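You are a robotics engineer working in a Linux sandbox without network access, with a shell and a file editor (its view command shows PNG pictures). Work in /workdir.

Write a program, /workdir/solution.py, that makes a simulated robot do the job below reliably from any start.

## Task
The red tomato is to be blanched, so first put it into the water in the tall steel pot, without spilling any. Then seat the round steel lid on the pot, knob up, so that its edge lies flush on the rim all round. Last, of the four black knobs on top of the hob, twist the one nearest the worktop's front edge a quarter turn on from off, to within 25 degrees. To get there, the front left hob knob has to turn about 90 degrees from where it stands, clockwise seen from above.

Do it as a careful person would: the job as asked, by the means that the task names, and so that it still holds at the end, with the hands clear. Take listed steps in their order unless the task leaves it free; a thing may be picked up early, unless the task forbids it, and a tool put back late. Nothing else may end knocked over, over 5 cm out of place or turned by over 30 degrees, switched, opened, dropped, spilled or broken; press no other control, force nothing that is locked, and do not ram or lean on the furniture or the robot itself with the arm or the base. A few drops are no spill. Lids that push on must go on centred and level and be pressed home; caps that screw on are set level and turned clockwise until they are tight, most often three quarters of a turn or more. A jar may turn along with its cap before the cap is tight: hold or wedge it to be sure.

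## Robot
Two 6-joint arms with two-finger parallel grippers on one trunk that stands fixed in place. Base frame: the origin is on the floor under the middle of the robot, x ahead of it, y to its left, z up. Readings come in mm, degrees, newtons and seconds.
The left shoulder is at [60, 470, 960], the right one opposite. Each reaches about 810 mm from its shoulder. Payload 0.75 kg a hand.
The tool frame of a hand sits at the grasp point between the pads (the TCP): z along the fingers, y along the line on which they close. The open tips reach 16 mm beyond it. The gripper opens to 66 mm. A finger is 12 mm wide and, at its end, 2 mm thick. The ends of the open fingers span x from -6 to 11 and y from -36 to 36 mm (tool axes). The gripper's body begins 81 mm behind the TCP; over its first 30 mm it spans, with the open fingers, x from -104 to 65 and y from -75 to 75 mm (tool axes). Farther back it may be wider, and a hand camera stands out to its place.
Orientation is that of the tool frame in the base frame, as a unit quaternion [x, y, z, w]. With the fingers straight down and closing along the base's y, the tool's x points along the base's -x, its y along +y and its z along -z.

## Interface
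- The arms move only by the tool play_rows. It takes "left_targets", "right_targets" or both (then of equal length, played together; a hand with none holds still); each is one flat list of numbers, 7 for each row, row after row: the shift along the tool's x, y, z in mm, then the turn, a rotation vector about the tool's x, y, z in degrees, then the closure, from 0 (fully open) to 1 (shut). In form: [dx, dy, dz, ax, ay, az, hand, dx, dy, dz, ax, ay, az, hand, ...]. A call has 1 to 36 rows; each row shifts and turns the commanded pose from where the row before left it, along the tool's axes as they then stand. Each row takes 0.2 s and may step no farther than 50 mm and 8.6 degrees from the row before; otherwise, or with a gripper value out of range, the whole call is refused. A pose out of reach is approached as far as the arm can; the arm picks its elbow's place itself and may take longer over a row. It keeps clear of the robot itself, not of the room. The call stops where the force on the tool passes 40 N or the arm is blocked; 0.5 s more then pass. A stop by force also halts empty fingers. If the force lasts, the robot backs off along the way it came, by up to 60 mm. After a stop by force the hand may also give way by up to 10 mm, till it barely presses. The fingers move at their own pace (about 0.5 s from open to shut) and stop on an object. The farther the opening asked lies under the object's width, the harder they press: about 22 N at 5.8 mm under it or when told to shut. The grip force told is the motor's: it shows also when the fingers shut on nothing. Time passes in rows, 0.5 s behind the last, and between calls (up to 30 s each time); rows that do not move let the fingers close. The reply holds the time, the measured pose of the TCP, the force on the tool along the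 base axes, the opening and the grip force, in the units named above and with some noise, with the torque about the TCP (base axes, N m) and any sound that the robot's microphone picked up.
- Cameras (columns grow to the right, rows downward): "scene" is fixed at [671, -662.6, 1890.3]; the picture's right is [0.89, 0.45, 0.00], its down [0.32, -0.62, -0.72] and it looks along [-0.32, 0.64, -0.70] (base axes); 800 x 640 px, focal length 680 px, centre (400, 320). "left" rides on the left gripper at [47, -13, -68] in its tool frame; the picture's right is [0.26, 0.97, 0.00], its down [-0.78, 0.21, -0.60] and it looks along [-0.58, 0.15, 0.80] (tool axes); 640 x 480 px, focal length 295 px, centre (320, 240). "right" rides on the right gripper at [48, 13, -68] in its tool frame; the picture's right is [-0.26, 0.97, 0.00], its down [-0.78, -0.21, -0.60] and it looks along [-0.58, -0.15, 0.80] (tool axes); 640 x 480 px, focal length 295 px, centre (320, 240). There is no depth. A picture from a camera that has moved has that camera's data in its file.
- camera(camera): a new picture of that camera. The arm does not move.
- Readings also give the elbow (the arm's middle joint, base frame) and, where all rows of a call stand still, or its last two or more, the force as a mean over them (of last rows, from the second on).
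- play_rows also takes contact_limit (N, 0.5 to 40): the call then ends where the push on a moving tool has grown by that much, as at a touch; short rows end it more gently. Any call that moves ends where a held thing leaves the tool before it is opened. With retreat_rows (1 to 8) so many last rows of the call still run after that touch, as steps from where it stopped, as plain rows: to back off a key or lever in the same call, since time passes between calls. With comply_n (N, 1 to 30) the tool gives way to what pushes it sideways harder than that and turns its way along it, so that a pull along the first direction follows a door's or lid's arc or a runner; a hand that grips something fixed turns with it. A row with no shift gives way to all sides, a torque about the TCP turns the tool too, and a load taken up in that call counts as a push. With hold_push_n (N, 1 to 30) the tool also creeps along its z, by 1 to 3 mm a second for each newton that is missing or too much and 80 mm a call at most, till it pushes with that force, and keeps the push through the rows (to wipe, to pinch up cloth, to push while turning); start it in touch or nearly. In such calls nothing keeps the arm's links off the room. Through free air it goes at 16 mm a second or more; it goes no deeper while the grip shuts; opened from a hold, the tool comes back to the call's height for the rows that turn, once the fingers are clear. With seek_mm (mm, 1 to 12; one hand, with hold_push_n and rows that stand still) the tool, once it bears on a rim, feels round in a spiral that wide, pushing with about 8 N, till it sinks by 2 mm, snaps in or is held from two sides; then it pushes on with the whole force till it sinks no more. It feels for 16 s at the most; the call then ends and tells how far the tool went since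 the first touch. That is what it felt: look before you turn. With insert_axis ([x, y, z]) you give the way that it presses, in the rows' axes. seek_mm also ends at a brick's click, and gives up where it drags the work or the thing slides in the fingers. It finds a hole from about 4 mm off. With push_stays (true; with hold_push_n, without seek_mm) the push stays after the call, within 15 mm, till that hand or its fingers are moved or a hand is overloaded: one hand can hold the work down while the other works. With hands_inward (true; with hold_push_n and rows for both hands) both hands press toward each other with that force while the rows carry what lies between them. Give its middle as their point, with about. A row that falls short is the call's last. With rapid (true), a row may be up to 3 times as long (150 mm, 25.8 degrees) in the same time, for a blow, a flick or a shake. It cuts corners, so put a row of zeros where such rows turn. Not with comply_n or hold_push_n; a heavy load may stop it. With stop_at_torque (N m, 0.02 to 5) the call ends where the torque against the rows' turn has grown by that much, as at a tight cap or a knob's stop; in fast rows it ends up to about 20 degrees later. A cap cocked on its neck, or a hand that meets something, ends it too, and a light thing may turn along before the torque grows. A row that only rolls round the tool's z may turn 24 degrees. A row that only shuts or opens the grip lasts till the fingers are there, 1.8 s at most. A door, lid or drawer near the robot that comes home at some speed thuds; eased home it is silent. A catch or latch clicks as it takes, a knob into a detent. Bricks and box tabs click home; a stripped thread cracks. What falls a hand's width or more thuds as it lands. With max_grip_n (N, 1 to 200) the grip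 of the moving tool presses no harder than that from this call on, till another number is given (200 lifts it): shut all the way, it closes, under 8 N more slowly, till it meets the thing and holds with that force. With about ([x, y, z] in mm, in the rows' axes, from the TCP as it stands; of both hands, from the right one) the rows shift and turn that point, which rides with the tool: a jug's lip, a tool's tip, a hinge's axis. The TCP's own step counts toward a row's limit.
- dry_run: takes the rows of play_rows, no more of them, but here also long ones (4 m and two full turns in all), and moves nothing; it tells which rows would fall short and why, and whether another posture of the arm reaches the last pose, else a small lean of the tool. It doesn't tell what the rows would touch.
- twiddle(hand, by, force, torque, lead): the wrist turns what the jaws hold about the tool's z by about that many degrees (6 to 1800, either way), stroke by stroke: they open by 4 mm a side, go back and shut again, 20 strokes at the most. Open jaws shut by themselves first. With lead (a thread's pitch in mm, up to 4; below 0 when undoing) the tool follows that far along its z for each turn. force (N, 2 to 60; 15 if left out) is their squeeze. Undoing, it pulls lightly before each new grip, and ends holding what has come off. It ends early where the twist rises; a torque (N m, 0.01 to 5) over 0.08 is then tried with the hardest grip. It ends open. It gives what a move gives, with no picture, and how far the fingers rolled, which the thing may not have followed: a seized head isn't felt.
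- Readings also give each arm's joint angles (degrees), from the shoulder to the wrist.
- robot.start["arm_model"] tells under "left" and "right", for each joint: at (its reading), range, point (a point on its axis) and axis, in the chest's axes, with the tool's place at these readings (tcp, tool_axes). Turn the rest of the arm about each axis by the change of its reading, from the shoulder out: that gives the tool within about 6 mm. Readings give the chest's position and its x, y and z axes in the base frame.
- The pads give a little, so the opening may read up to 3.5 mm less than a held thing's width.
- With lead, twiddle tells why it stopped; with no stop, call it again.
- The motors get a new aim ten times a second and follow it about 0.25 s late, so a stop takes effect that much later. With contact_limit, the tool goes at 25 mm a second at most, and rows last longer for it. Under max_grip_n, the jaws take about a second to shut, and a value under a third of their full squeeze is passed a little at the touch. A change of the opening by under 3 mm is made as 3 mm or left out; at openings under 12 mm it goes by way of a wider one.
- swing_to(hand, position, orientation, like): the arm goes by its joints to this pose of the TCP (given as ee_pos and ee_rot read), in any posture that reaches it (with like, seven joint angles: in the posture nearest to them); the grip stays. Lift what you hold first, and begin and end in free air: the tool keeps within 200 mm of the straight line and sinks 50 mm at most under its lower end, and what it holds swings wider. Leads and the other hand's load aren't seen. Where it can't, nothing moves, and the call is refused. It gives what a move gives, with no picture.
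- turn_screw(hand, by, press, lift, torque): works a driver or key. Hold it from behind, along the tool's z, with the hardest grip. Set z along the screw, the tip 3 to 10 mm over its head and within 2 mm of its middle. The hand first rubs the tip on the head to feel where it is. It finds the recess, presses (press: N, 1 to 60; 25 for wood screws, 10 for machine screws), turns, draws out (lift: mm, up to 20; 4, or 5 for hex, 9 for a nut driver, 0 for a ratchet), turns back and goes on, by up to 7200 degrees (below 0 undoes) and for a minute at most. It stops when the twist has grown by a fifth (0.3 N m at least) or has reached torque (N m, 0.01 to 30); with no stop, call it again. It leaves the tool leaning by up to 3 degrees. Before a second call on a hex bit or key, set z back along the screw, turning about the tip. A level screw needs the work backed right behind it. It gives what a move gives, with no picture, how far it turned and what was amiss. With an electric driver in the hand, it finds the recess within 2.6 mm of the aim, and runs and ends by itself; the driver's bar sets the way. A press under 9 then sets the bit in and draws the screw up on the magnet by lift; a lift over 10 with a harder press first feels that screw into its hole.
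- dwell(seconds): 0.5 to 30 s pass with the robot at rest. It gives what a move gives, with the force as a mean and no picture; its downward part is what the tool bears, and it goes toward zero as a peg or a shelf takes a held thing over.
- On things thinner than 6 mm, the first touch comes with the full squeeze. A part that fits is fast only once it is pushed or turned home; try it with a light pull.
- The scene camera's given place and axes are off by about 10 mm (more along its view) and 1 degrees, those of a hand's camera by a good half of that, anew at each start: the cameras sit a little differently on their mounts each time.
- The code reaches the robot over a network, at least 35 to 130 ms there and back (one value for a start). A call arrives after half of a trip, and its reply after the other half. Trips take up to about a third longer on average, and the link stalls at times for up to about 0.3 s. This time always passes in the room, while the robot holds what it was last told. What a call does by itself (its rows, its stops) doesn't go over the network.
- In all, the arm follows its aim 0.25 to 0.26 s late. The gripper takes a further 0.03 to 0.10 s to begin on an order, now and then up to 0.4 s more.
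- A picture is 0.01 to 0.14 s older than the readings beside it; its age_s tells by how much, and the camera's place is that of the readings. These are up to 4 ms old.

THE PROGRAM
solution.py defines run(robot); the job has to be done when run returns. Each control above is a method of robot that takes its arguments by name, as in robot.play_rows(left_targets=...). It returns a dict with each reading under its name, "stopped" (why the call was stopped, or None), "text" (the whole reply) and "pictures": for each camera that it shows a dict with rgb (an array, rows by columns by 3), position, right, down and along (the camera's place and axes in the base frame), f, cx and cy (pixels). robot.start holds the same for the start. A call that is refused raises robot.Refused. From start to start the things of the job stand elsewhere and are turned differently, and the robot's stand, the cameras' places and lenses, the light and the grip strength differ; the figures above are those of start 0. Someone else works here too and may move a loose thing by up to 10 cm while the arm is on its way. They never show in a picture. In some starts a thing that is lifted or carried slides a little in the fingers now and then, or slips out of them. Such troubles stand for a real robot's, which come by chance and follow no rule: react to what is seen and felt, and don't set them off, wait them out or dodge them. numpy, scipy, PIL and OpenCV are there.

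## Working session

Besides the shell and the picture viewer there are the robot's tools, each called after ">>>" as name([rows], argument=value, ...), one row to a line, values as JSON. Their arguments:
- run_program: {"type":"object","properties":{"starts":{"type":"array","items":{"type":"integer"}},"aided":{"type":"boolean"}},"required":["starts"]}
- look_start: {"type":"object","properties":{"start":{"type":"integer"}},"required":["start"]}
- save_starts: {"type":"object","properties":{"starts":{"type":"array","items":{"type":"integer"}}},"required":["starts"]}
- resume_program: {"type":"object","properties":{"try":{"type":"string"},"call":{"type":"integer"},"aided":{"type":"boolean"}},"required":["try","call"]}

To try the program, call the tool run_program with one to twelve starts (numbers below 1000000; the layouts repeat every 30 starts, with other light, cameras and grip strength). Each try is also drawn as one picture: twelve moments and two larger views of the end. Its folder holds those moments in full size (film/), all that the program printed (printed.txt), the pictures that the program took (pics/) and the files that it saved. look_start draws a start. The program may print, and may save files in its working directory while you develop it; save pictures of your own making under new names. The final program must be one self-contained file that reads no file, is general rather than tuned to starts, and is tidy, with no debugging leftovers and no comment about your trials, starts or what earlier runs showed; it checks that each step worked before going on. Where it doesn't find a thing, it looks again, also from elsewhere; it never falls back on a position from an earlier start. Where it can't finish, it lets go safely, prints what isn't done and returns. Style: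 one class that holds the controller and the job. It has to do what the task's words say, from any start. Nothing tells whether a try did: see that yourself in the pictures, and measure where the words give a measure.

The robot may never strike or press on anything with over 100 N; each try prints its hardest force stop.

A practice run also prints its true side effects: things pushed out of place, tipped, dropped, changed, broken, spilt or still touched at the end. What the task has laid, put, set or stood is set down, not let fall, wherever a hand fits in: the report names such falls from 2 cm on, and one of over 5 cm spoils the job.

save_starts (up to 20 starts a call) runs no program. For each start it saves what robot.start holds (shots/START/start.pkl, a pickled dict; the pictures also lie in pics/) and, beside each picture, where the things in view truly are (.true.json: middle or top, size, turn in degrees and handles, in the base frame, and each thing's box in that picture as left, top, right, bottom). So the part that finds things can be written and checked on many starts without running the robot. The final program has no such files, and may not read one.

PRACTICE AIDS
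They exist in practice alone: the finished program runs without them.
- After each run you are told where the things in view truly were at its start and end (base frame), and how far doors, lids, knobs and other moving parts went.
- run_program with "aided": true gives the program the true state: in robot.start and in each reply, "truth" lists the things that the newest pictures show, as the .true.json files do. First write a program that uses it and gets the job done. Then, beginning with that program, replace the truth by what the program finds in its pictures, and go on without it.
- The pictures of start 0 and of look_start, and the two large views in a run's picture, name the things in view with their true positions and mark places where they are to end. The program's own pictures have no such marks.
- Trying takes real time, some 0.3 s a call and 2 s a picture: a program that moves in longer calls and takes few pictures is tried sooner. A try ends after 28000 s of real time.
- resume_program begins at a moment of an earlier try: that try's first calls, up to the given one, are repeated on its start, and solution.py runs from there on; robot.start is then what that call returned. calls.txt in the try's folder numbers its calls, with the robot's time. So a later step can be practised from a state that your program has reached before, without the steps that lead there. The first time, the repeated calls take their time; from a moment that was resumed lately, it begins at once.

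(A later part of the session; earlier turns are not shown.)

View /workdir/dev/a.png

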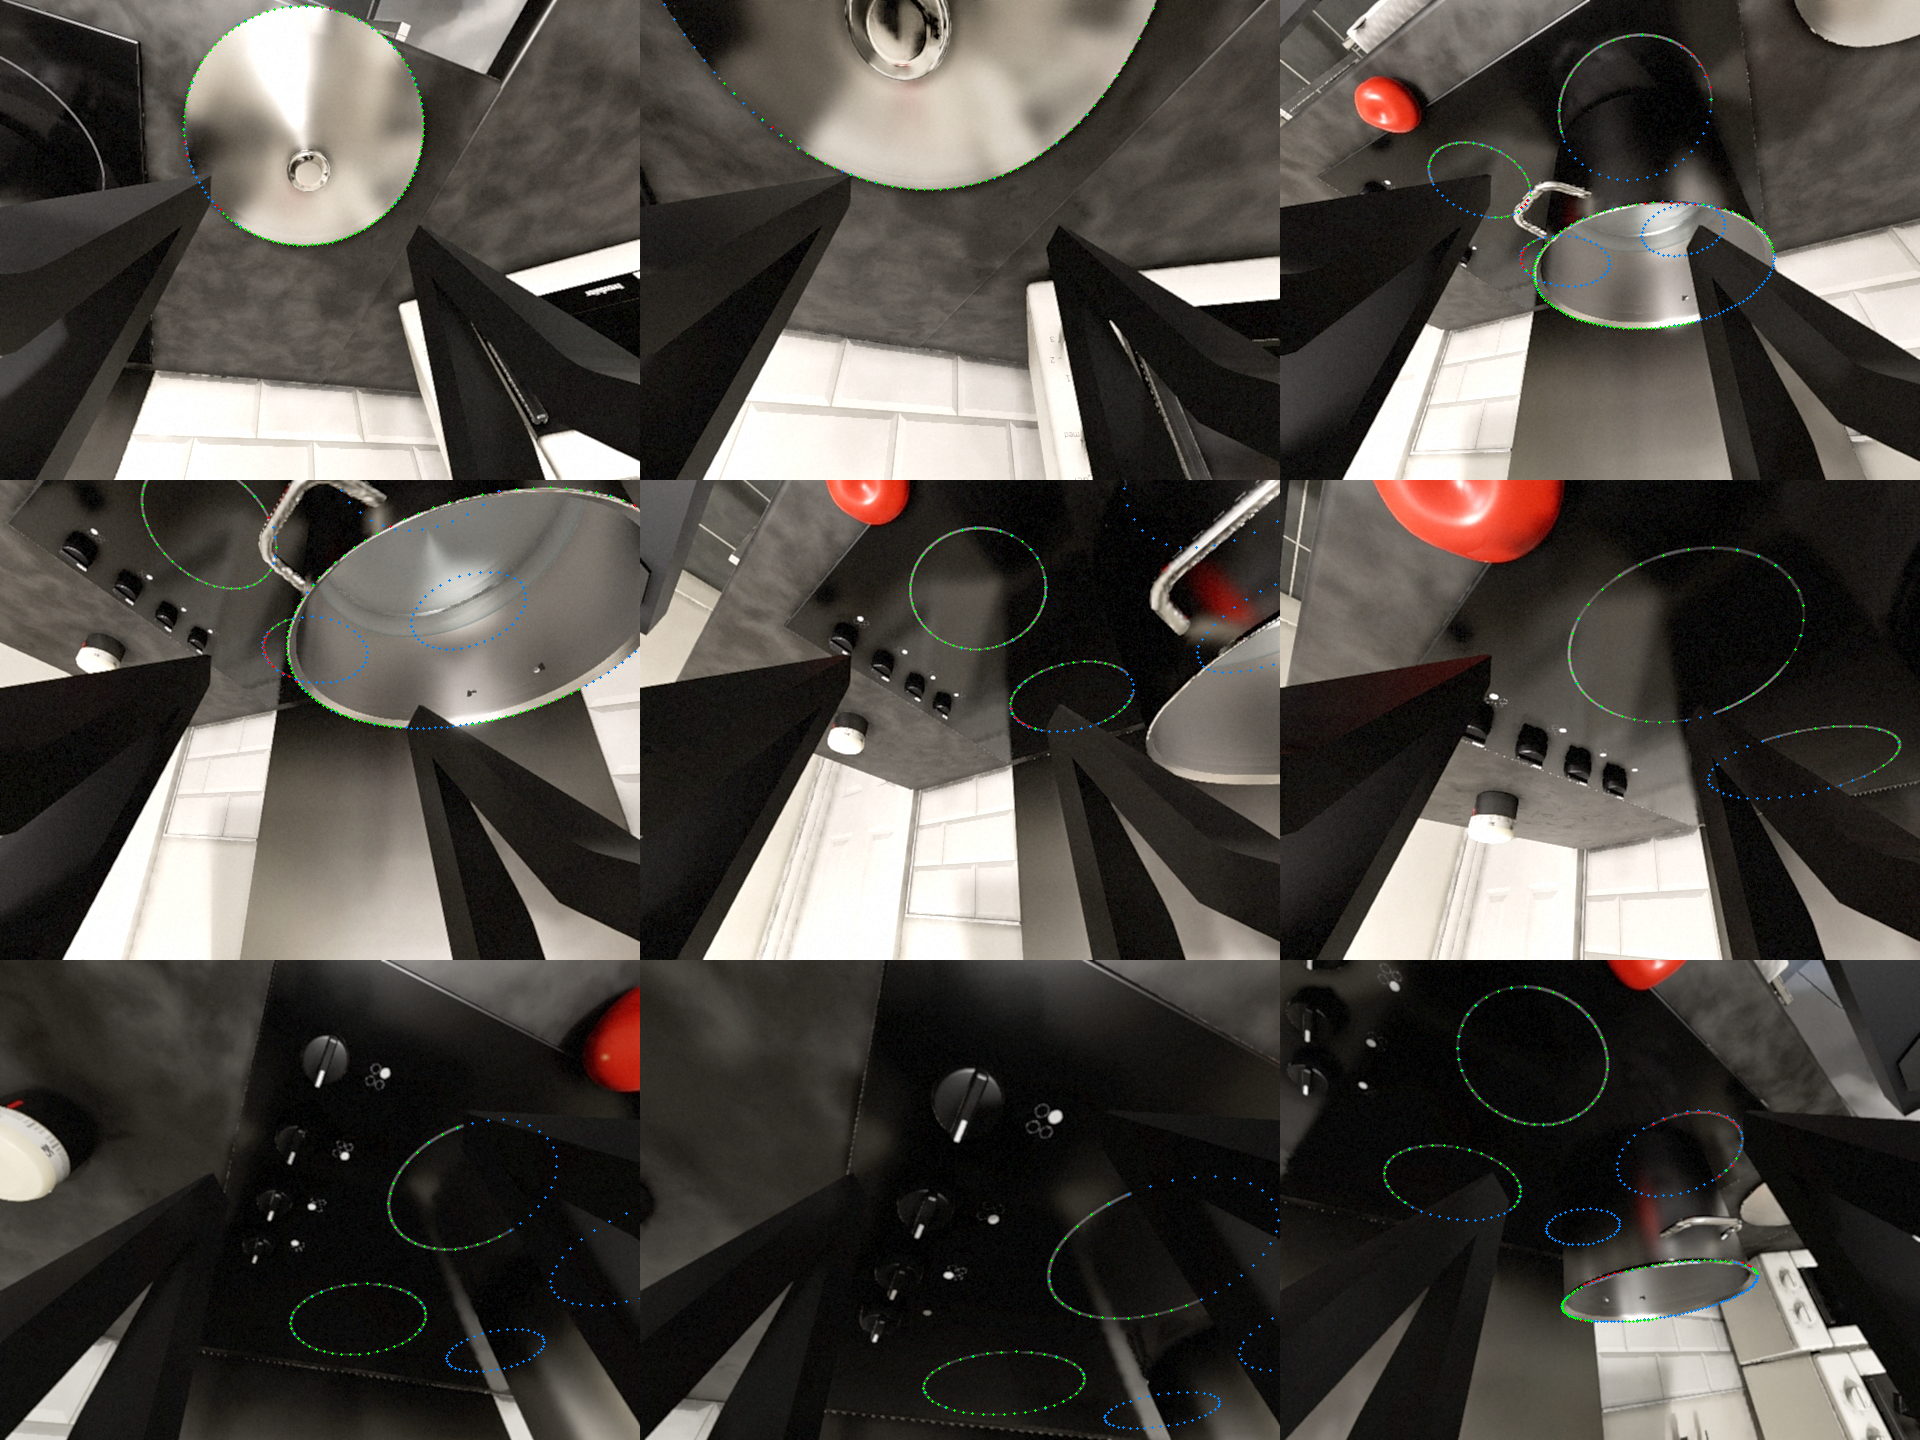

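```bash
cd /workdir; ls -la . src dev; wc -l src/*.py dev/*.py
```

```text
.:
total 40
drwxr-xr-x  8 agent agent 4096 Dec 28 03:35 .
drwxr-xr-x 22 root  root  4096 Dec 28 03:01 ..
drwxr-xr-x  2 agent agent 4096 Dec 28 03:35 dev
drwxr-xr-x  2 agent agent 4096 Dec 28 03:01 pics
drwxr-xr-x  6 agent agent 4096 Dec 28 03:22 runs
drwxr-xr-x 42 agent agent 4096 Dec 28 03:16 shots
-rw-r--r--  1 agent agent 3815 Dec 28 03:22 solution.py
drwxr-xr-x  2 agent agent 4096 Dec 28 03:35 src
drwxr-xr-x  3 agent agent 4096 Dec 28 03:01 start0

dev:
total 138860
drwxr-xr-x 2 agent agent     4096 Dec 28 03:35 .
drwxr-xr-x 8 agent agent     4096 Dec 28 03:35 ..
-rw-r--r-- 1 agent agent  4216899 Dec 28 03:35 a.png
-rw-r--r-- 1 agent agent     2515 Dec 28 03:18 base.py
-rwxr-xr-x 1 agent agent       52 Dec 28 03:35 build.sh
-rw-r--r-- 1 agent agent    20669 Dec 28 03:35 core.py
-rw-r--r-- 1 agent agent     1312 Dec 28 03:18 e1.py
-rw-r--r-- 1 agent agent     1300 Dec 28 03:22 e2.py
-rw-r--r-- 1 agent agent     2765 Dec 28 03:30 fing.py
-rw-r--r-- 1 agent agent     1209 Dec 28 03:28 kin.py
-rw-r--r-- 1 agent agent  3010760 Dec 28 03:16 m0.png
-rw-r--r-- 1 agent agent  2936097 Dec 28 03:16 m1.png
-rw-r--r-- 1 agent agent  2890645 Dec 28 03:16 m2.png
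-rw-r--r-- 1 agent agent  2957003 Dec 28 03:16 m3.png
-rw-r--r-- 1 agent agent  2999056 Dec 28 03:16 m4.png
-rw-r--r-- 1 agent agent      367 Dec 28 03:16 mont.py
-rw-r--r-- 1 agent agent     1150 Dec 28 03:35 off.py
-rw-r--r-- 1 agent agent     5235 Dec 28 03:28 sfm.py
-rw-r--r-- 1 agent agent 41049614 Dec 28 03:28 sfm_004_start20.pkl
-rw-r--r-- 1 agent agent 41025102 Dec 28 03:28 sfm_004_start3.pkl
-rw-r--r-- 1 agent agent 41000524 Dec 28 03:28 sfm_004_start33.pkl
-rw-r--r-- 1 agent agent      633 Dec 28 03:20 sheet.py
-rw-r--r-- 1 agent agent      592 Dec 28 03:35 t1.py
-rw-r--r-- 1 agent agent     1689 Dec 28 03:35 t2.py
-rw-r--r-- 1 agent agent      609 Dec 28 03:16 tab.py
-rw-r--r-- 1 agent agent     1408 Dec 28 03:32 z.py

src:
total 40
drwxr-xr-x 2 agent agent  4096 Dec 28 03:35 .
drwxr-xr-x 8 agent agent  4096 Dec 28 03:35 ..
-rw-r--r-- 1 agent agent  2748 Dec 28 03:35 00_head.py
-rw-r--r-- 1 agent agent  1114 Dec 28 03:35 10_init.py
-rw-r--r-- 1 agent agent  1433 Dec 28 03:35 20_kin.py
-rw-r--r-- 1 agent agent  5161 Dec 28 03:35 30_filter.py
-rw-r--r-- 1 agent agent 10213 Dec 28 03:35 40_vision.py
   80 src/00_head.py
   25 src/10_init.py
   32 src/20_kin.py
  105 src/30_filter.py
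  179 src/40_vision.py
   49 dev/base.py
  421 dev/core.py
   29 dev/e1.py
   18 dev/e2.py
   54 dev/fing.py
   19 dev/kin.py
    6 dev/mont.py
   20 dev/off.py
   85 dev/sfm.py
   13 dev/sheet.py
   12 dev/t1.py
   31 dev/t2.py
    9 dev/tab.py
   17 dev/z.py
 1204 total
```

```bash
cd /workdir; cat src/00_head.py src/10_init.py src/20_kin.py
```

```text
"""Blanch the tomato: put it into the pot, seat the lid, turn the front hob knob on.

Lengths are in mm and angles in degrees; a pose is a 4x4 matrix in the base frame.
One Kalman filter holds the places of the things together with the errors of the
robot's joint readings and camera mounts. It is fed by fitting known outlines
(fingertips, hob rings, pot rim, lid edge, tomato) to the pictures.
"""
from types import SimpleNamespace

import cv2
import numpy as np
from scipy.ndimage import map_coordinates
from scipy.spatial.transform import Rotation

HANDS = ("left", "right")
JOINTS = [0, 1, 3, 4, 5, 6]  # the six readings that belong to real joints
UP = np.array([0.0, 0.0, 1.0])

# Sizes of the things. Each thing's frame lies on its upright axis: the hob's on the
# glass under its front knob, the pot's in its rim, the lid's in its edge.
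WORKTOP_Z = 930.0
HOB_Z = 936.0
HOB_RINGS = [(64.0, 173.0, 74.0), (307.0, 173.0, 94.0), (72.0, 420.0, 94.0), (315.0, 420.0, 74.0)]
RIM_Z, RIM_RADIUS = 1126.0, 121.5
LID_Z, LID_RADIUS = 938.0, 122.5
TOMATO_Z, TOMATO_RADIUS = 955.0, 29.0
# Straight edges of a fingertip as its hand's camera sees them; y counts from the pad.
FINGER_EDGES = np.array([[(14.1, 15.1, -14.0), (7.8, 2.1, 16.0)],
                         [(6.8, 0.2, 16.0), (-0.7, 0.1, 16.0)],
                         [(-1.7, 0.0, 16.0), (-15.8, 4.0, -24.0)]])

# Where each part lies in the filter's state.
STATE = {"left joints": 0, "left mount": 6, "left slack": 12,
         "right joints": 18, "right mount": 24, "right slack": 30,
         "scene mount": 36, "hob": 42, "pot": 48, "lid": 54, "tomato": 60}
STATE = {name: slice(first, first + 6) for name, first in STATE.items()}
SLACK = np.array([0.7, 0.7, 0.7, 0.2, 0.2, 0.2])  # what the arm model doesn't explain


def rigid(shift=(0, 0, 0), turn=(0, 0, 0)):
    pose = np.eye(4)
    pose[:3, :3] = cv2.Rodrigues(np.radians(np.array(turn, float)))[0]
    pose[:3, 3] = shift
    return pose


def twist(six):
    return rigid(six[:3], six[3:])


def inverse(pose):
    out = np.eye(4)
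    out[:3, :3] = pose[:3, :3].T
    out[:3, 3] = -pose[:3, :3].T @ pose[:3, 3]
    return out


def apply(pose, points):
    return np.asarray(points, float) @ pose[:3, :3].T + pose[:3, 3]


def turn_of(matrix):
    return Rotation.from_matrix(matrix[:3, :3]).as_rotvec(degrees=True)


def unit(v):
    return v / np.linalg.norm(v, axis=-1, keepdims=True)


def circle(radius, count, centre=(0, 0, 0)):
    """Points on a level circle and the directions along it."""
    a = np.linspace(0, 2 * np.pi, count, endpoint=False)
    out = np.stack([np.cos(a), np.sin(a), 0 * a], 1)
    return centre + radius * out, np.cross(UP, out)


class GiveUp(Exception):
    """The job can't be carried on."""


class Cook:
    """The controller and the job."""

    def __init__(self, robot):
        self.robot = robot
        self.read = dict(robot.start)
        self.rng = np.random.default_rng(0)
        self.arm = {hand: self.arm_geometry(hand) for hand in HANDS}
        self.command = {hand: self.read_pose(hand) for hand in HANDS}
        self.closure = dict.fromkeys(HANDS, 0.0)
        self.mount = {hand: inverse(self.read_pose(hand)) @ self.given_pose(robot.start["pictures"][hand])
                      for hand in HANDS}
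        self.x = np.zeros(66)
        spread = np.zeros(66)
        for hand in HANDS:
            spread[STATE[hand + " joints"]] = [0.8, 0.7, 0.7, 4.0, 1.0, 2.0]
            spread[STATE[hand + " mount"]] = [3.5, 3.5, 7.0, 0.45, 0.45, 0.45]
            spread[STATE[hand + " slack"]] = SLACK
        spread[STATE["scene mount"]] = [8.0, 8.0, 18.0, 0.8, 0.8, 0.8]
        self.P = np.diag(spread ** 2)
        self.slack_at = {hand: self.read_pose(hand) for hand in HANDS}
        self.known = set()
        for thing in ("hob", "pot", "lid", "tomato"):
            self.forget(thing)

    # ------------------------------------------------------------ kinematics

    def arm_geometry(self, hand):
        model = self.read["arm_model"][hand]
        chest = np.array(self.read["chest position"])
        points = np.array(model["point"])[JOINTS] + chest
        home = rigid(np.array(model["tcp"]) + chest)
        home[:3, :3] = Rotation.from_matrix(np.array(model["tool_axes"]).T).as_matrix()
        return SimpleNamespace(
            at=np.array(model["at"])[JOINTS], limits=np.array(model["range"])[JOINTS],
            points=points, axes=unit(np.array(model["axis"])[JOINTS]), home=home, shoulder=points[1])

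    def links(self, hand, joints):
        """How each link has moved from the arm model's posture."""
        arm, moved, out = self.arm[hand], np.eye(4), []
        for point, axis, angle in zip(arm.points, arm.axes, joints - arm.at):
            step = rigid(turn=axis * angle)
            step[:3, 3] = point - step[:3, :3] @ point
            moved = moved @ step
            out.append(moved)
        return out

    def forward(self, hand, joints):
        return self.links(hand, joints)[-1] @ self.arm[hand].home

    def read_joints(self, hand):
        return np.array(self.read[hand + "_joint angles"])[JOINTS]

    def read_pose(self, hand):
        return rigid(self.read[hand + "_ee_pos"],
                     Rotation.from_quat(self.read[hand + "_ee_rot"]).as_rotvec(degrees=True))
```

```bash
cd /workdir; cat src/30_filter.py src/40_vision.py
```

```text
    # ------------------------------------------------------------ the filter

    def pose_of(self, thing, x=None):
        return twist((self.x if x is None else x)[STATE[thing]])

    def place(self, thing):
        return self.x[STATE[thing]][:3].copy()

    def reset(self, part, mean, spread):
        """Start one part of the state afresh."""
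        at = STATE[part]
        self.x[at] = mean
        self.P[at, :] = 0
        self.P[:, at] = 0
        self.P[at, at] = np.diag(np.square(spread))

    def expect(self, thing, xy, spread):
        """The thing stands level on the worktop or the hob, about here."""
        height, doubt = {"hob": (HOB_Z, 0.5), "pot": (RIM_Z, 1.0), "lid": (LID_Z, 1.0),
                         "tomato": (TOMATO_Z + 2, 3.0)}[thing]
        heading = 1.5 if thing == "hob" else 0.0
        self.reset(thing, [*xy, height, 0, 0, 0], [*np.broadcast_to(spread, 2), doubt, 0.05, 0.05, heading])

    def forget(self, thing):
        """The thing may be anywhere within reach."""
        self.known.discard(thing)
        self.expect(thing, (480, 150), (130, 330))

    def age_slack(self, hand):
        """What was learnt about the arm's local error fades as the hand moves away."""
        now = self.read_pose(hand)
        step = inverse(self.slack_at[hand]) @ now
        keep = np.exp(-np.linalg.norm(step[:3, 3]) / 150 - np.linalg.norm(turn_of(step)) / 40)
        at = STATE[hand + " slack"]
        self.x[at] *= keep
        self.P[at, :] *= keep
        self.P[:, at] *= keep
        self.P[at, at] += np.diag((1 - keep ** 2) * SLACK ** 2)
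        self.slack_at[hand] = now

    def true_tool(self, hand, x, joints, pose):
        """The tool's true pose when these joint angles and this pose are read."""
        return (self.forward(hand, joints + x[STATE[hand + " joints"]]) @ inverse(self.forward(hand, joints))
                @ pose @ twist(x[STATE[hand + " slack"]]))

    def tool(self, hand):
        return self.true_tool(hand, self.x, self.read_joints(hand), self.read_pose(hand))

    @staticmethod
    def given_pose(picture):
        pose = rigid(picture["position"])
        axes = np.array([picture["right"], picture["down"], picture["along"]]).T
        pose[:3, :3] = Rotation.from_matrix(axes).as_matrix()
        return pose

    def camera_pose(self, view, x=None):
        x, name = self.x if x is None else x, view.camera
        pose = view.given
        if name in HANDS:
            pose = self.true_tool(name, x, view.joints, pose @ inverse(self.mount[name])) @ self.mount[name]
        return pose @ twist(x[STATE[name + " mount"]])

    def relative(self, view, thing, x):
        """The thing's pose in the camera's frame."""
        if thing == "fingers":
            return inverse(self.mount[view.camera] @ twist(x[STATE[view.camera + " mount"]]))
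        return inverse(self.camera_pose(view, x)) @ self.pose_of(thing, x)

    def linearise(self, view, thing, x):
        """That pose, and how its place and turn change with the state."""
        pose, slope = self.relative(view, thing, x), np.zeros((6, len(x)))
        for name, at in STATE.items():
            if name == thing or name.startswith(view.camera):
                for i in range(at.start, at.stop):
                    other = self.relative(view, thing, x + 0.01 * (np.arange(len(x)) == i))
                    spin = other[:3, :3] @ pose[:3, :3].T
                    slope[:, i] = 100 * np.r_[other[:3, 3] - pose[:3, 3], spin[2, 1], spin[0, 2], spin[1, 0]]
        return pose, slope

    def state_for(self, view, thing, pose, move):
        """The likeliest state in which the camera sees the thing shifted and turned so from this pose."""
        goal, x = rigid(turn=np.degrees(move[3:])) @ pose, self.x
        for _ in range(2):
            now, slope = self.linearise(view, thing, x)
            miss = np.r_[pose[:3, 3] + move[:3] - now[:3, 3], np.radians(turn_of(goal @ inverse(now)))]
            x = self.x + self.P @ slope.T @ np.linalg.solve(slope @ self.P @ slope.T, miss + slope @ (x - self.x))
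        return x

    def weigh(self, view, thing, x, points, pixels, normals, noise, scale):
        """One robust Gauss-Newton step for model points seen at these pixels, measured along the normals."""
        pose, slope = self.linearise(view, thing, x)
        seen = apply(pose, points)
        miss = np.sum((pixels - self.project(view, seen)) * normals, 1)
        pull = np.c_[normals, -np.sum(normals * seen[:, :2], 1) / seen[:, 2]] * view.f / seen[:, 2:]
        H = np.c_[pull, np.cross(seen - pose[:3, 3], pull)] @ slope
        innovation, left = miss + H @ (x - self.x), miss
        for _ in range(4):
            variance = (noise * (1 + (left / scale) ** 2)) ** 2
            gain = np.linalg.solve(H @ self.P @ H.T + np.diag(variance), H @ self.P).T
            left = innovation - H @ gain @ innovation
        P = self.P - gain @ H @ self.P
        change = slope @ gain @ innovation
        surprise = np.sqrt(change @ np.linalg.solve(slope @ self.P @ slope.T, change))
        return SimpleNamespace(x=self.x + gain @ innovation, P=(P + P.T) / 2, miss=left, surprise=surprise)

    # ---------------------------------------------------------------- seeing

    def look(self, camera, picture=None):
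        if picture is None:
            picture = self.robot.camera(camera=camera)["pictures"][camera]
        rgb = picture["rgb"].astype(np.float32)
        view = SimpleNamespace(
            camera=camera, rgb=rgb, given=self.given_pose(picture), f=picture["f"],
            centre=np.array([picture["cx"], picture["cy"]]) - 0.5, size=np.array(rgb.shape[1::-1]),
            grey=cv2.GaussianBlur(np.sqrt(rgb.mean(2) + 10), (0, 0), 0.8), nearness=None)
        if camera in HANDS:
            self.age_slack(camera)
            view.joints, view.opening = self.read_joints(camera), self.read[camera + "_opening"]
        return view

    @staticmethod
    def project(view, seen):
        return view.f * seen[..., :2] / np.maximum(seen[..., 2:], 1.0) + view.centre

    def pixels(self, view, points):
        return self.project(view, apply(inverse(self.camera_pose(view)), points))

    def rays(self, view, pixels):
        pose = self.camera_pose(view)
        flat = (np.atleast_2d(pixels) - view.centre) / view.f
        return pose[:3, 3], unit(np.c_[flat, np.ones(len(flat))] @ pose[:3, :3].T)

    def on_plane(self, view, pixels, height):
        eye, rays = self.rays(view, pixels)
        return eye + rays * (height - eye[2]) / np.minimum(rays[:, 2:], -1e-3)

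    @staticmethod
    def finger_edges(opening):
        """Points on the fingertips' edges, and directions that have the finger on their left in the picture."""
        points, along = [], []
        for side in (1, -1):
            for (a, b), count in zip((FINGER_EDGES + [0, opening / 2, 0]) * [1, side, 1], (14, 6, 14)):
                points.append(a + np.linspace(0.05, 0.95, count)[:, None] * (b - a))
                along.append(np.tile(side * unit(a - b), (count, 1)))
        return np.vstack(points), np.vstack(along)

    def outline(self, view, thing):
        """Points on the thing's outline in its own frame, and the directions along it."""
        if thing == "fingers":
            return self.finger_edges(view.opening)
        if thing == "hob":
            rings = [circle(radius, 40, (x, y, 0)) for x, y, radius in HOB_RINGS]
            return np.vstack([ring[0] for ring in rings]), np.vstack([ring[1] for ring in rings])
        return circle(RIM_RADIUS if thing == "pot" else LID_RADIUS, 120)

    def open_area(self, view, thing):
        """The pixels in which neither the camera's own fingers nor the pot hide the thing."""
        free = np.ones(view.grey.shape, np.uint8)
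        free[:3], free[-3:], free[:, :3], free[:, -3:] = 0, 0, 0, 0
        blinds = []
        if view.camera in HANDS and thing != "fingers":
            finger = np.vstack([FINGER_EDGES.reshape(-1, 3), [(-25, 6, -55), (23, 34, -35), (0, 50, -45)]])
            for side in (1, -1):
                points = (finger + [0, view.opening / 2, 0]) * [1, side, 1]
                blinds.append(apply(self.relative(view, "fingers", self.x), points))
        if "pot" in self.known and thing != "pot" and thing != "fingers" and self.place(thing)[2] < RIM_Z - 60:
            wall = np.vstack([circle(RIM_RADIUS, 24)[0], circle(RIM_RADIUS - 6, 24, (0, 0, HOB_Z - RIM_Z))[0]])
            wall = apply(self.relative(view, "pot", self.x), wall)
            if self.relative(view, "pot", self.x)[2, 3] > 60:
                blinds.append(wall[wall[:, 2] > 20])
        for points in blinds:
            hull = cv2.convexHull(self.project(view, points).round().astype(np.int32))
            cv2.fillConvexPoly(free, hull, 0)
            cv2.polylines(free, [hull], True, 0, 7)
        return free.astype(bool)

    @staticmethod
    def pick(image, pixels):
        """The image's values at the nearest pixels; the border stands for all that lies outside."""
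        column = np.clip(pixels[..., 0] + 0.5, 0, image.shape[-1] - 1).astype(int)
        row = np.clip(pixels[..., 1] + 0.5, 0, image.shape[-2] - 1).astype(int)
        return image[row, column]

    def edge_nearness(self, view):
        """For each of 24 directions, every pixel's distance to an edge that darkens that way."""
        if view.nearness is None:
            smooth = cv2.GaussianBlur(view.grey, (0, 0), 0.7)
            dx, dy = (cv2.Sobel(smooth, cv2.CV_32F, *order) * 12.5 for order in ((1, 0), (0, 1)))
            low = max(9.0, 2.2 * float(np.median(np.hypot(dx, dy))))
            edges = cv2.Canny(dx.astype(np.int16), dy.astype(np.int16), low, 2 * low, L2gradient=True)
            _, labels, stats, _ = cv2.connectedComponentsWithStats(edges)
            edges = (edges > 0) & (stats[labels, cv2.CC_STAT_AREA] >= 8)
            sector = np.arctan2(-dy, -dx) * 12 / np.pi
            view.nearness = np.array([
                cv2.distanceTransform((~(edges & (np.abs((sector - k + 12) % 24 - 12) < 1.4))).astype(np.uint8),
                                      cv2.DIST_L2, 3) for k in range(24)])
        return view.nearness

    def guesses(self, view, thing, free):
        """The states, out of those the filter allows, that lay the outline best on the picture's edges."""
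        pose, slope = self.linearise(view, thing, self.x)
        spread = slope @ self.P @ slope.T
        root = np.linalg.cholesky(spread + 1e-12 * np.eye(6))
        points, along = (part[::2] @ pose[:3, :3].T for part in self.outline(view, thing))
        nearness = self.edge_nearness(view)

        def score(draws, reach):
            out = []
            for chunk in np.array_split(draws, 1 + len(draws) // 4000):
                moves = chunk @ root.T
                turns = Rotation.from_rotvec(moves[:, 3:]).as_matrix().transpose(0, 2, 1)
                seen = points @ turns + (pose[:3, 3] + moves[:, :3])[:, None]
                pixels = self.project(view, seen)
                step = self.project(view, seen + along @ turns) - pixels
                sector = np.round(np.arctan2(step[..., 0], -step[..., 1]) * 12 / np.pi).astype(int) % 24
                column, row = np.clip(pixels + 0.5, 0, view.size - 1).astype(int).transpose(2, 0, 1)
                fit = np.exp(-0.5 * (nearness[sector, row, column] / reach) ** 2)
                out.append(np.where(free[row, column] & (seen[..., 2] > 20), fit, 0.15).mean(1))
            return np.concatenate(out) - 0.002 * np.sum(draws ** 2, 1)

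        width = np.sqrt(np.linalg.eigvalsh(spread[:3, :3])[1:]) * view.f / max(pose[2, 3], 150)
        draws = 1.3 * self.rng.standard_normal((int(np.clip(25 * width.prod(), 3000, 60000)), 6))
        flow = np.array([self.project(view, pose[:3, 3] + points + move[:3] + np.cross(move[3:], points))
                         - self.project(view, pose[:3, 3] + points) for move in 0.01 * root.T]).reshape(6, -1) * 100
        flow = np.clip(flow, -400, 400)
        stiffness = flow @ flow.T / len(points)
        draws = draws[np.argsort(-score(draws, 6.0))[:40]]
        for reach in (6.0, 4.0, 3.0, 2.0, 1.5, 1.2):
            jitter = np.linalg.cholesky(np.linalg.inv(stiffness / (0.6 * reach) ** 2 + 4 * np.eye(6)))
            trials = draws[:, None] + self.rng.standard_normal((len(draws), 60, 6)) @ jitter.T
            trials[:, 0] = draws
            scores = score(trials.reshape(-1, 6), reach).reshape(len(draws), -1)
            draws = trials[np.arange(len(draws)), scores.argmax(1)][np.argsort(-scores.max(1))]
        best = []
        for draw in draws:
            if len(best) < 3 and all((draw - other) @ stiffness @ (draw - other) > 16 for other in best):
                best.append(draw)
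        return [self.state_for(view, thing, pose, root @ draw) for draw in best]

    def trace(self, view, thing, x, free, reach):
        """Find the outline's edge (the hob's rings are lines) within reach of where this state puts it."""
        points, along = self.outline(view, thing)
        pose = self.relative(view, thing, x)
        pixels = self.project(view, apply(pose, points))
        shown = self.pick(free, pixels) & (apply(pose, points)[:, 2] > 20)
        points, pixels = points[shown], pixels[shown]
        along = unit(self.project(view, apply(pose, points + 0.1 * along[shown])) - pixels)
        normals = np.c_[-along[:, 1], along[:, 0]]
        offsets = np.arange(-reach - 2, reach + 2.1, 0.25)
        grid = (pixels[:, None, None] + offsets[:, None, None] * normals[:, None, None]
                + np.arange(-1.5, 2)[:, None] * along[:, None, None])
        profile = map_coordinates(view.grey, [grid[..., 1], grid[..., 0]], order=1, mode="nearest").mean(2)
        if thing == "hob":
            strength = profile[:, 8:-8] - np.maximum(profile[:, :-16], profile[:, 16:])
        else:
            strength = profile[:, 5:-11] - profile[:, 11:-5]
        offsets = offsets[8:-8]
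        peak = np.zeros(strength.shape, bool)
        peak[:, 1:-1] = (strength[:, 1:-1] >= strength[:, :-2]) & (strength[:, 1:-1] > strength[:, 2:])
        merit = np.where(peak & (strength > 0.18), np.sqrt(np.abs(strength)), 0) * np.exp(-(offsets / reach) ** 2)
        found = merit.max(1, initial=0) > 0
        pixels = pixels + offsets[merit.argmax(1)][:, None] * normals
        return points[found], pixels[found], normals[found], len(points)

    def match(self, view, thing):
        """The best fit of the thing's outline to this view, or None if the view doesn't show it."""
        free, best = self.open_area(view, thing), None
        total = len(self.outline(view, thing)[0])
        for x in self.guesses(view, thing, free):
            fit = None
            for reach in (4.0, 3.0, 2.0, 2.0):
                points, pixels, normals, shown = self.trace(view, thing, x, free, reach)
                if len(points) < 15:
                    fit = None
                    break
                fit = self.weigh(view, thing, x, points, pixels, normals, 0.9, reach / 3)
                x = fit.x
            if fit:
                hits = np.sum(np.abs(fit.miss) < 0.7)
                fit.cover, fit.share, fit.traced = hits / total, hits / shown, (points, pixels, normals)
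                if fit.surprise < 6 and (not best or fit.cover > best.cover):
                    best = fit
        return best
```

```bash
cd /workdir; cat dev/base.py dev/e2.py dev/off.py dev/t1.py dev/t2.py dev/kin.py dev/sheet.py dev/build.sh; cat shots/0/pics/000_scene.true.json | head -c 5000
```

```text
import pickle
import numpy as np
import cv2
from scipy.spatial.transform import Rotation as Rot
np.set_printoptions(precision=2,suppress=True,linewidth=200)
SH={'left':np.array([60.,470,960]),'right':np.array([60.,-470,960])}
def tool(az,tilt,roll=0):
    """az: heading of lean (deg), tilt from straight down, roll about tool z"""
    down=np.array([[-1.,0,0],[0,1,0],[0,0,-1]])
    return Rot.from_euler('z',az,degrees=True).as_matrix()@Rot.from_euler('y',-tilt,degrees=True).as_matrix()@down@Rot.from_euler('z',roll,degrees=True).as_matrix()
def azim(h,p):
    d=np.asarray(p)[:2]-SH[h][:2]; return np.degrees(np.arctan2(d[1],d[0]))
class X:
    def __init__(s,robot):
        s.r=robot; s.last=robot.start; s.log=[]; s.cmd={}; s.grip={'left':0,'right':0}
        for h in SH: s.cmd[h]=s.pose(h)
        s.truth={}
        s.note('start',robot.start)
    def note(s,tag,rep):
        s.last={**s.last,**rep}
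        for t in rep.get('truth') or []:
            if isinstance(t,dict): s.truth[t['name']]=t
        s.log.append((tag,rep))
        return rep
    def pose(s,h):
        return np.array(s.last[h+'_ee_pos'],float),Rot.from_quat(s.last[h+'_ee_rot']).as_matrix()
    def rows(s,p0,R0,p1,R1,g,step=40,turn=8):
        rv=Rot.from_matrix(R0.T@R1).as_rotvec()
        n=max(1,int(np.ceil(max(np.linalg.norm(p1-p0)/step,np.degrees(np.linalg.norm(rv))/turn))))
        out=[];R=R0
        for i in range(n):
            out.append([*(R.T@(p1-p0)/n),*np.degrees(rv/n),g]); R=R@Rot.from_rotvec(rv/n).as_matrix()
        return out
    def go(s,h,p,R=None,g=None,step=40,turn=8,tag='',frm='cmd',still=0,**kw):
        p0,R0=s.cmd[h] if frm=='cmd' else s.pose(h)
        p=np.array(p,float); R=R0 if R is None else R
        if g is not None: s.grip[h]=g
        rows=s.rows(p0,R0,p,R,s.grip[h],step,turn)+[[0]*6+[s.grip[h]]]*still
        for i in range(0,len(rows),36):
            rep=s.note(tag,s.r.play_rows(**{h+'_targets':[float(v) for r in rows[i:i+36] for v in r]},**kw))
            if rep['stopped']: break
        s.cmd[h]=(p,R)
        q,Q=s.pose(h)
        print(tag,h,'t',rep['clock'],'cmd',p,'err',q-p,'rot err',np.degrees(Rot.from_matrix(Q@R.T).as_rotvec()),'F',rep[h+'_wrist_force'],'open',rep[h+'_opening'],rep[h+'_grasp_force'],'q',rep[h+'_joint angles'],rep['stopped'],list(rep.get('pictures') or {}))
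        return rep
    def cam(s,c,tag=''):
        rep=s.note('cam '+tag,s.r.camera(camera=c)); return rep['pictures'][c]
    def save(s):
        pickle.dump(s.log,open('log.pkl','wb'))
def run(robot):
    x=X(robot)
    rng=np.random.default_rng(0)
    h='left'
    def at(h,az,r,z,tl,roll=0,tag='sfm',daz=0):
        p=SH[h]+[r*np.cos(np.radians(az)),r*np.sin(np.radians(az)),0]; p[2]=z
        x.go(h,p,tool(az+daz,tl,roll),tag=tag,still=1); x.cam(h,tag)
    for a in [(0,250,1180,0),(5,300,1120,0),(10,330,1080,15),(0,350,1150,20),(-5,400,1200,20),(0,450,1150,30),(0,480,1080,10),(0,500,1100,35),(10,400,1060,45),(5,300,1060,45),(0,300,1150,10,40),(0,300,1150,10,-40),(0,350,1200,15,0,'sfm',30),(-15,330,1230,15),(-30,330,1240,15),(-45,350,1240,15),(-45,450,1240,30),(-55,500,1220,25),(-60,520,1180,20),(-62,560,1100,15),(-62,580,1050,20),(-55,640,1100,35),(-55,600,1220,45),(-30,450,1250,40),(0,350,1250,40)]:
        at(h,*a)
    for g in (0,0.3,0.6,1,0):
        x.go(h,[400,470,1220],tool(0,60),g=g,still=3,tag='fing'); x.cam(h,'fing')
    x.go(h,[300,470,1160],tool(0,0))
    h='right'
    for a in [(0,300,1150,0),(15,300,1100,0),(25,330,1150,10),(35,350,1180,10),(38,400,1100,0),(38,400,1100,0,60),(38,400,1100,0,-60),(38,400,1020,0),(30,480,1080,0),(30,550,1080,20),(45,500,1150,25),(55,450,1200,20),(40,350,1150,10,0,'sfm',-35)]:
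        at(h,*a)
    for g in (0,0.3,0.6,1,0):
        x.go(h,[400,-470,1220],tool(0,60),g=g,still=3,tag='fing'); x.cam(h,'fing')
    x.save()
import pickle,sys,json,time,numpy as np,cv2
sys.path.insert(0,'dev')
import core; from core import *
from sheet import sheet
np.set_printoptions(precision=2,suppress=True,linewidth=200)
class Fake:
    def __init__(s,start): s.start=start
NAMES={'pot':'stock pot','lid':'stock pot lid','hob':'front left hob knob','tomato':'tomato'}
def truth(s):
    t={}
    for c in ('left','right','scene'): t.update({x['name']:x for x in json.load(open(f'shots/{s}/pics/000_{c}.true.json'))['things']})
    return {k:np.array(t[v]['centre']) for k,v in NAMES.items() if v in t}
def draw(c,view,fits,im=None):
    if im is None: im=np.ascontiguousarray(view.rgb[...,::-1]).astype(np.uint8)
    for thing,f in fits.items():
        if f is None: continue
        for p in c.project(view,apply(c.relative(view,thing,f.x),c.outline(view,thing)[0])): cv2.circle(im,tuple(np.clip(p,-999,999).round().astype(int)),1,(255,100,0),-1)
        for p,m in zip(f.traced[1],f.miss): cv2.circle(im,tuple(p.round().astype(int)),1,(0,255,0) if abs(m)<.7 else (0,0,255),-1)
    return im
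def fmt(f): return 'None' if f is None else f'{f.cover:.2f}/{f.share:.2f}/{f.surprise:.1f}'
from off import *
ims=[]
for s in map(int,sys.argv[1:]):
    st=pickle.load(open(f'shots/{s}/start.pkl','rb'));c=Cook(Fake(st));T=truth(s);t0=time.time()
    v=c.look('scene',st['pictures']['scene']);F={};o=f'{s}'
    for thing in('pot','hob','lid'):
        if thing=='hob': c.expect('hob',c.place('pot')[:2]-[70,380],(120,150))
        f=F[thing]=c.match(v,thing)
        if f and f.cover>.25: c.x,c.P=f.x,f.P;c.known.add(thing)
        o+=f' {thing} {fmt(f)} {(c.place(thing)-T[thing])[:2].round()}'
    print(o,round(time.time()-t0,1));ims.append(draw(c,v,F))
sheet(ims[:6],cols=3,w=640)
from off import *
def seq(run,verbose=True):
    log=pickle.load(open(f'runs/{run}/log.pkl','rb'));st=log[0][1];c=Cook(Fake(st));OBS=[];ims=[]
    def see(v,thing,need=.2,share=.5):
        f=c.match(v,thing)
        ok=f and f.cover>need and f.share>share
        if ok: c.x,c.P=f.x,f.P;c.known.add(thing);OBS.append((v,thing,f))
        return f,ok
    v=c.look('scene',st['pictures']['scene'])
    for thing in('pot','hob','lid'):
        if thing=='hob': c.expect('hob',c.place('pot')[:2]-[70,380],(120,150))
        see(v,thing)
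    for h in HANDS:
        for i,(t,r) in enumerate(log):
            if t=='cam fing' and h in r['pictures']:
                c.read.update(log[i-1][1]);f,ok=see(c.look(h,r['pictures'][h]),'fingers');print(h,fmt(f),c.x[STATE[h+' mount']]);break
    for i,(t,r) in enumerate(log):
        if t=='cam sfm':
            c.read.update(log[i-1][1]);h=list(r['pictures'])[0];v=c.look(h,r['pictures'][h]);F={};o=f'{i} {h}'
            for thing in('lid','pot','hob'):
                if thing=='lid' and (h=='right' or (run.endswith('20') and i>16)): continue
                P=apply(c.relative(v,thing,c.x),c.outline(v,thing)[0]);vis=(c.pick(c.open_area(v,thing),c.project(v,P))&(P[:,2]>20)).mean()
                if vis<.25: continue
                f,ok=see(v,thing);F[thing]=f;o+=f' {thing} {fmt(f)}'
            if verbose: print(o,c.x[STATE[h+' joints']],c.x[STATE[h+' slack']])
            ims.append(draw(c,v,F));v.nearness=None
    return c,OBS,ims,st
if __name__=='__main__':
    c,OBS,ims,st=seq(sys.argv[1])
    print([c.place(t) for t in('pot','lid','hob')],c.x[STATE['hob']])
    sheet([ims[i] for i in (0,2,15,16,18,20,29,32,36)],cols=3,w=640)
import numpy as np
from scipy.spatial.transform import Rotation as Rot
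J=[0,1,3,4,5,6]
CAM={'left':(np.array([47.6,-12.7,-67.7]),np.array([0.256,0.9667,0]),np.array([-0.577,0.1528,0.8023])),'right':(np.array([47.6,12.7,-67.7]),np.array([-0.256,0.9667,0]),np.array([-0.577,-0.1528,0.8023]))}
def mount(h):
    p,r,a=CAM[h]; r=r/np.linalg.norm(r); a=a-r*(a@r); a/=np.linalg.norm(a); return p,np.array([r,np.cross(a,r),a]).T
def fk(m,q,full=False):
    R=np.eye(3);t=np.zeros(3);pts=[];axs=[]
    for j in J:
        a=np.array(m['axis'][j]);p=np.array(m['point'][j])+[0,0,960]
        pts.append(R@p+t);axs.append(R@a)
        Q=Rot.from_rotvec(a/np.linalg.norm(a)*np.radians(q[j]-m['at'][j])).as_matrix()
        t=R@(p-Q@p)+t;R=R@Q
    out=R@(np.array(m['tcp'])+[0,0,960])+t,R@np.array(m['tool_axes']).T
    return (*out,np.array(pts),np.array(axs)) if full else out
def torque(m,q):
    p,R,pts,ax=fk(m,q,True)
    ms=[(1,0.79,pts[1]+0.68*(pts[2]-pts[1])),(2,0.32,pts[2]+0.52*(pts[3]-pts[2])),(3,0.41,pts[3]+0.52*(pts[4]-pts[3])),(4,0.115,pts[4]+47*R[:,2]),(5,0.6,pts[4]+110*R[:,2]-12*R[:,0])]
    return np.array([sum(np.cross(c-pts[j],[0,0,-9.81*w])@ax[j]/1000 for l,w,c in ms if l>=j) for j in range(6)])
import cv2,numpy as np,sys,glob
def sheet(files,out='dev/a.png',cols=4,w=480,gamma=0.7):
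    ims=[]
    for f in files:
        im=cv2.imread(f) if isinstance(f,str) else f
        im=(255*(im/255.)**gamma).astype(np.uint8)
        im=cv2.resize(im,(w,w*3//4),interpolation=cv2.INTER_AREA)
        if isinstance(f,str): cv2.putText(im,f.split('/')[-1][:-4],(5,18),0,0.6,(0,255,0),1)
        ims.append(im)
    while len(ims)%cols: ims.append(ims[0]*0)
    cv2.imwrite(out,np.vstack([np.hstack(ims[i:i+cols]) for i in range(0,len(ims),cols)]))
if __name__=='__main__':
    sheet(sys.argv[3:],cols=int(sys.argv[1]),w=int(sys.argv[2]))
#!/bin/bash
cd /workdir; cat src/*.py > dev/core.py
{"time_s": 0.0, "things": [{"name": "tomato", "centre": [294.0, 161.0, 955.0], "size": [62.0, 62.0, 50.0], "yaw": -91.0, "tilt": 6, "foot_top_z": [926.0, 984.0], "box": [397, 317, 429, 348]}, {"name": "stock pot", "centre": [461.0, 353.0, 1032.0], "size": [308.0, 243.0, 191.0], "yaw": 175.0, "tilt": 0, "foot_top_z": [936.0, 1127.0], "handles": [[312.0, 366.0, 1097.0], [610.0, 340.0, 1097.0]], "box": [462, 194, 624, 348]}, {"name": "stock pot lid", "centre": [411.0, 726.0, 960.0], "size": [245.0, 245.0, 60.0], "yaw": 107.0, "tilt": 0, "foot_top_z": [930.0, 990.0], "handles": [[411.0, 726.0, 984.0]], "box": [510, 176, 612, 226]}, {"name": "front left hob knob", "centre": [375.0, -18.0, 945.0], "handles": [[375.0, -18.0, 948.0]], "moves": "turns", "axis": [0.0, 0.0, -1.0], "pivot": [375.0, -18.0, 936.0], "now": 0.0, "shut_open": [0.0, 165.0], "box": [399, 410, 418, 430]}, {"name": "dial", "centre": [500.0, -200.0, 978.0], "moves": "turns", "axis": [0.0, 0.0, -1.0], "pivot": [500.0, -200.0, 969.0], "now": 0.0, "shut_open": [0.0, 355.0], "box": [408, 506, 451, 551]}, {"name": "kitchen timer", "centre": [500.0, -200.0, 947.0], "size": [62.0, 62.0, 34.0], "yaw": -90.0, "tilt": 0, "foot_top_z":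 [930.0, 964.0], "box": [408, 535, 450, 561]}, {"name": "oven glove", "centre": [239.0, 225.0, 767.0], "size": [194.0, 46.0, 236.0], "yaw": -90.0, "tilt": 4, "foot_top_z": [648.0, 887.0], "box": [373, 301, 416, 360]}]}
```

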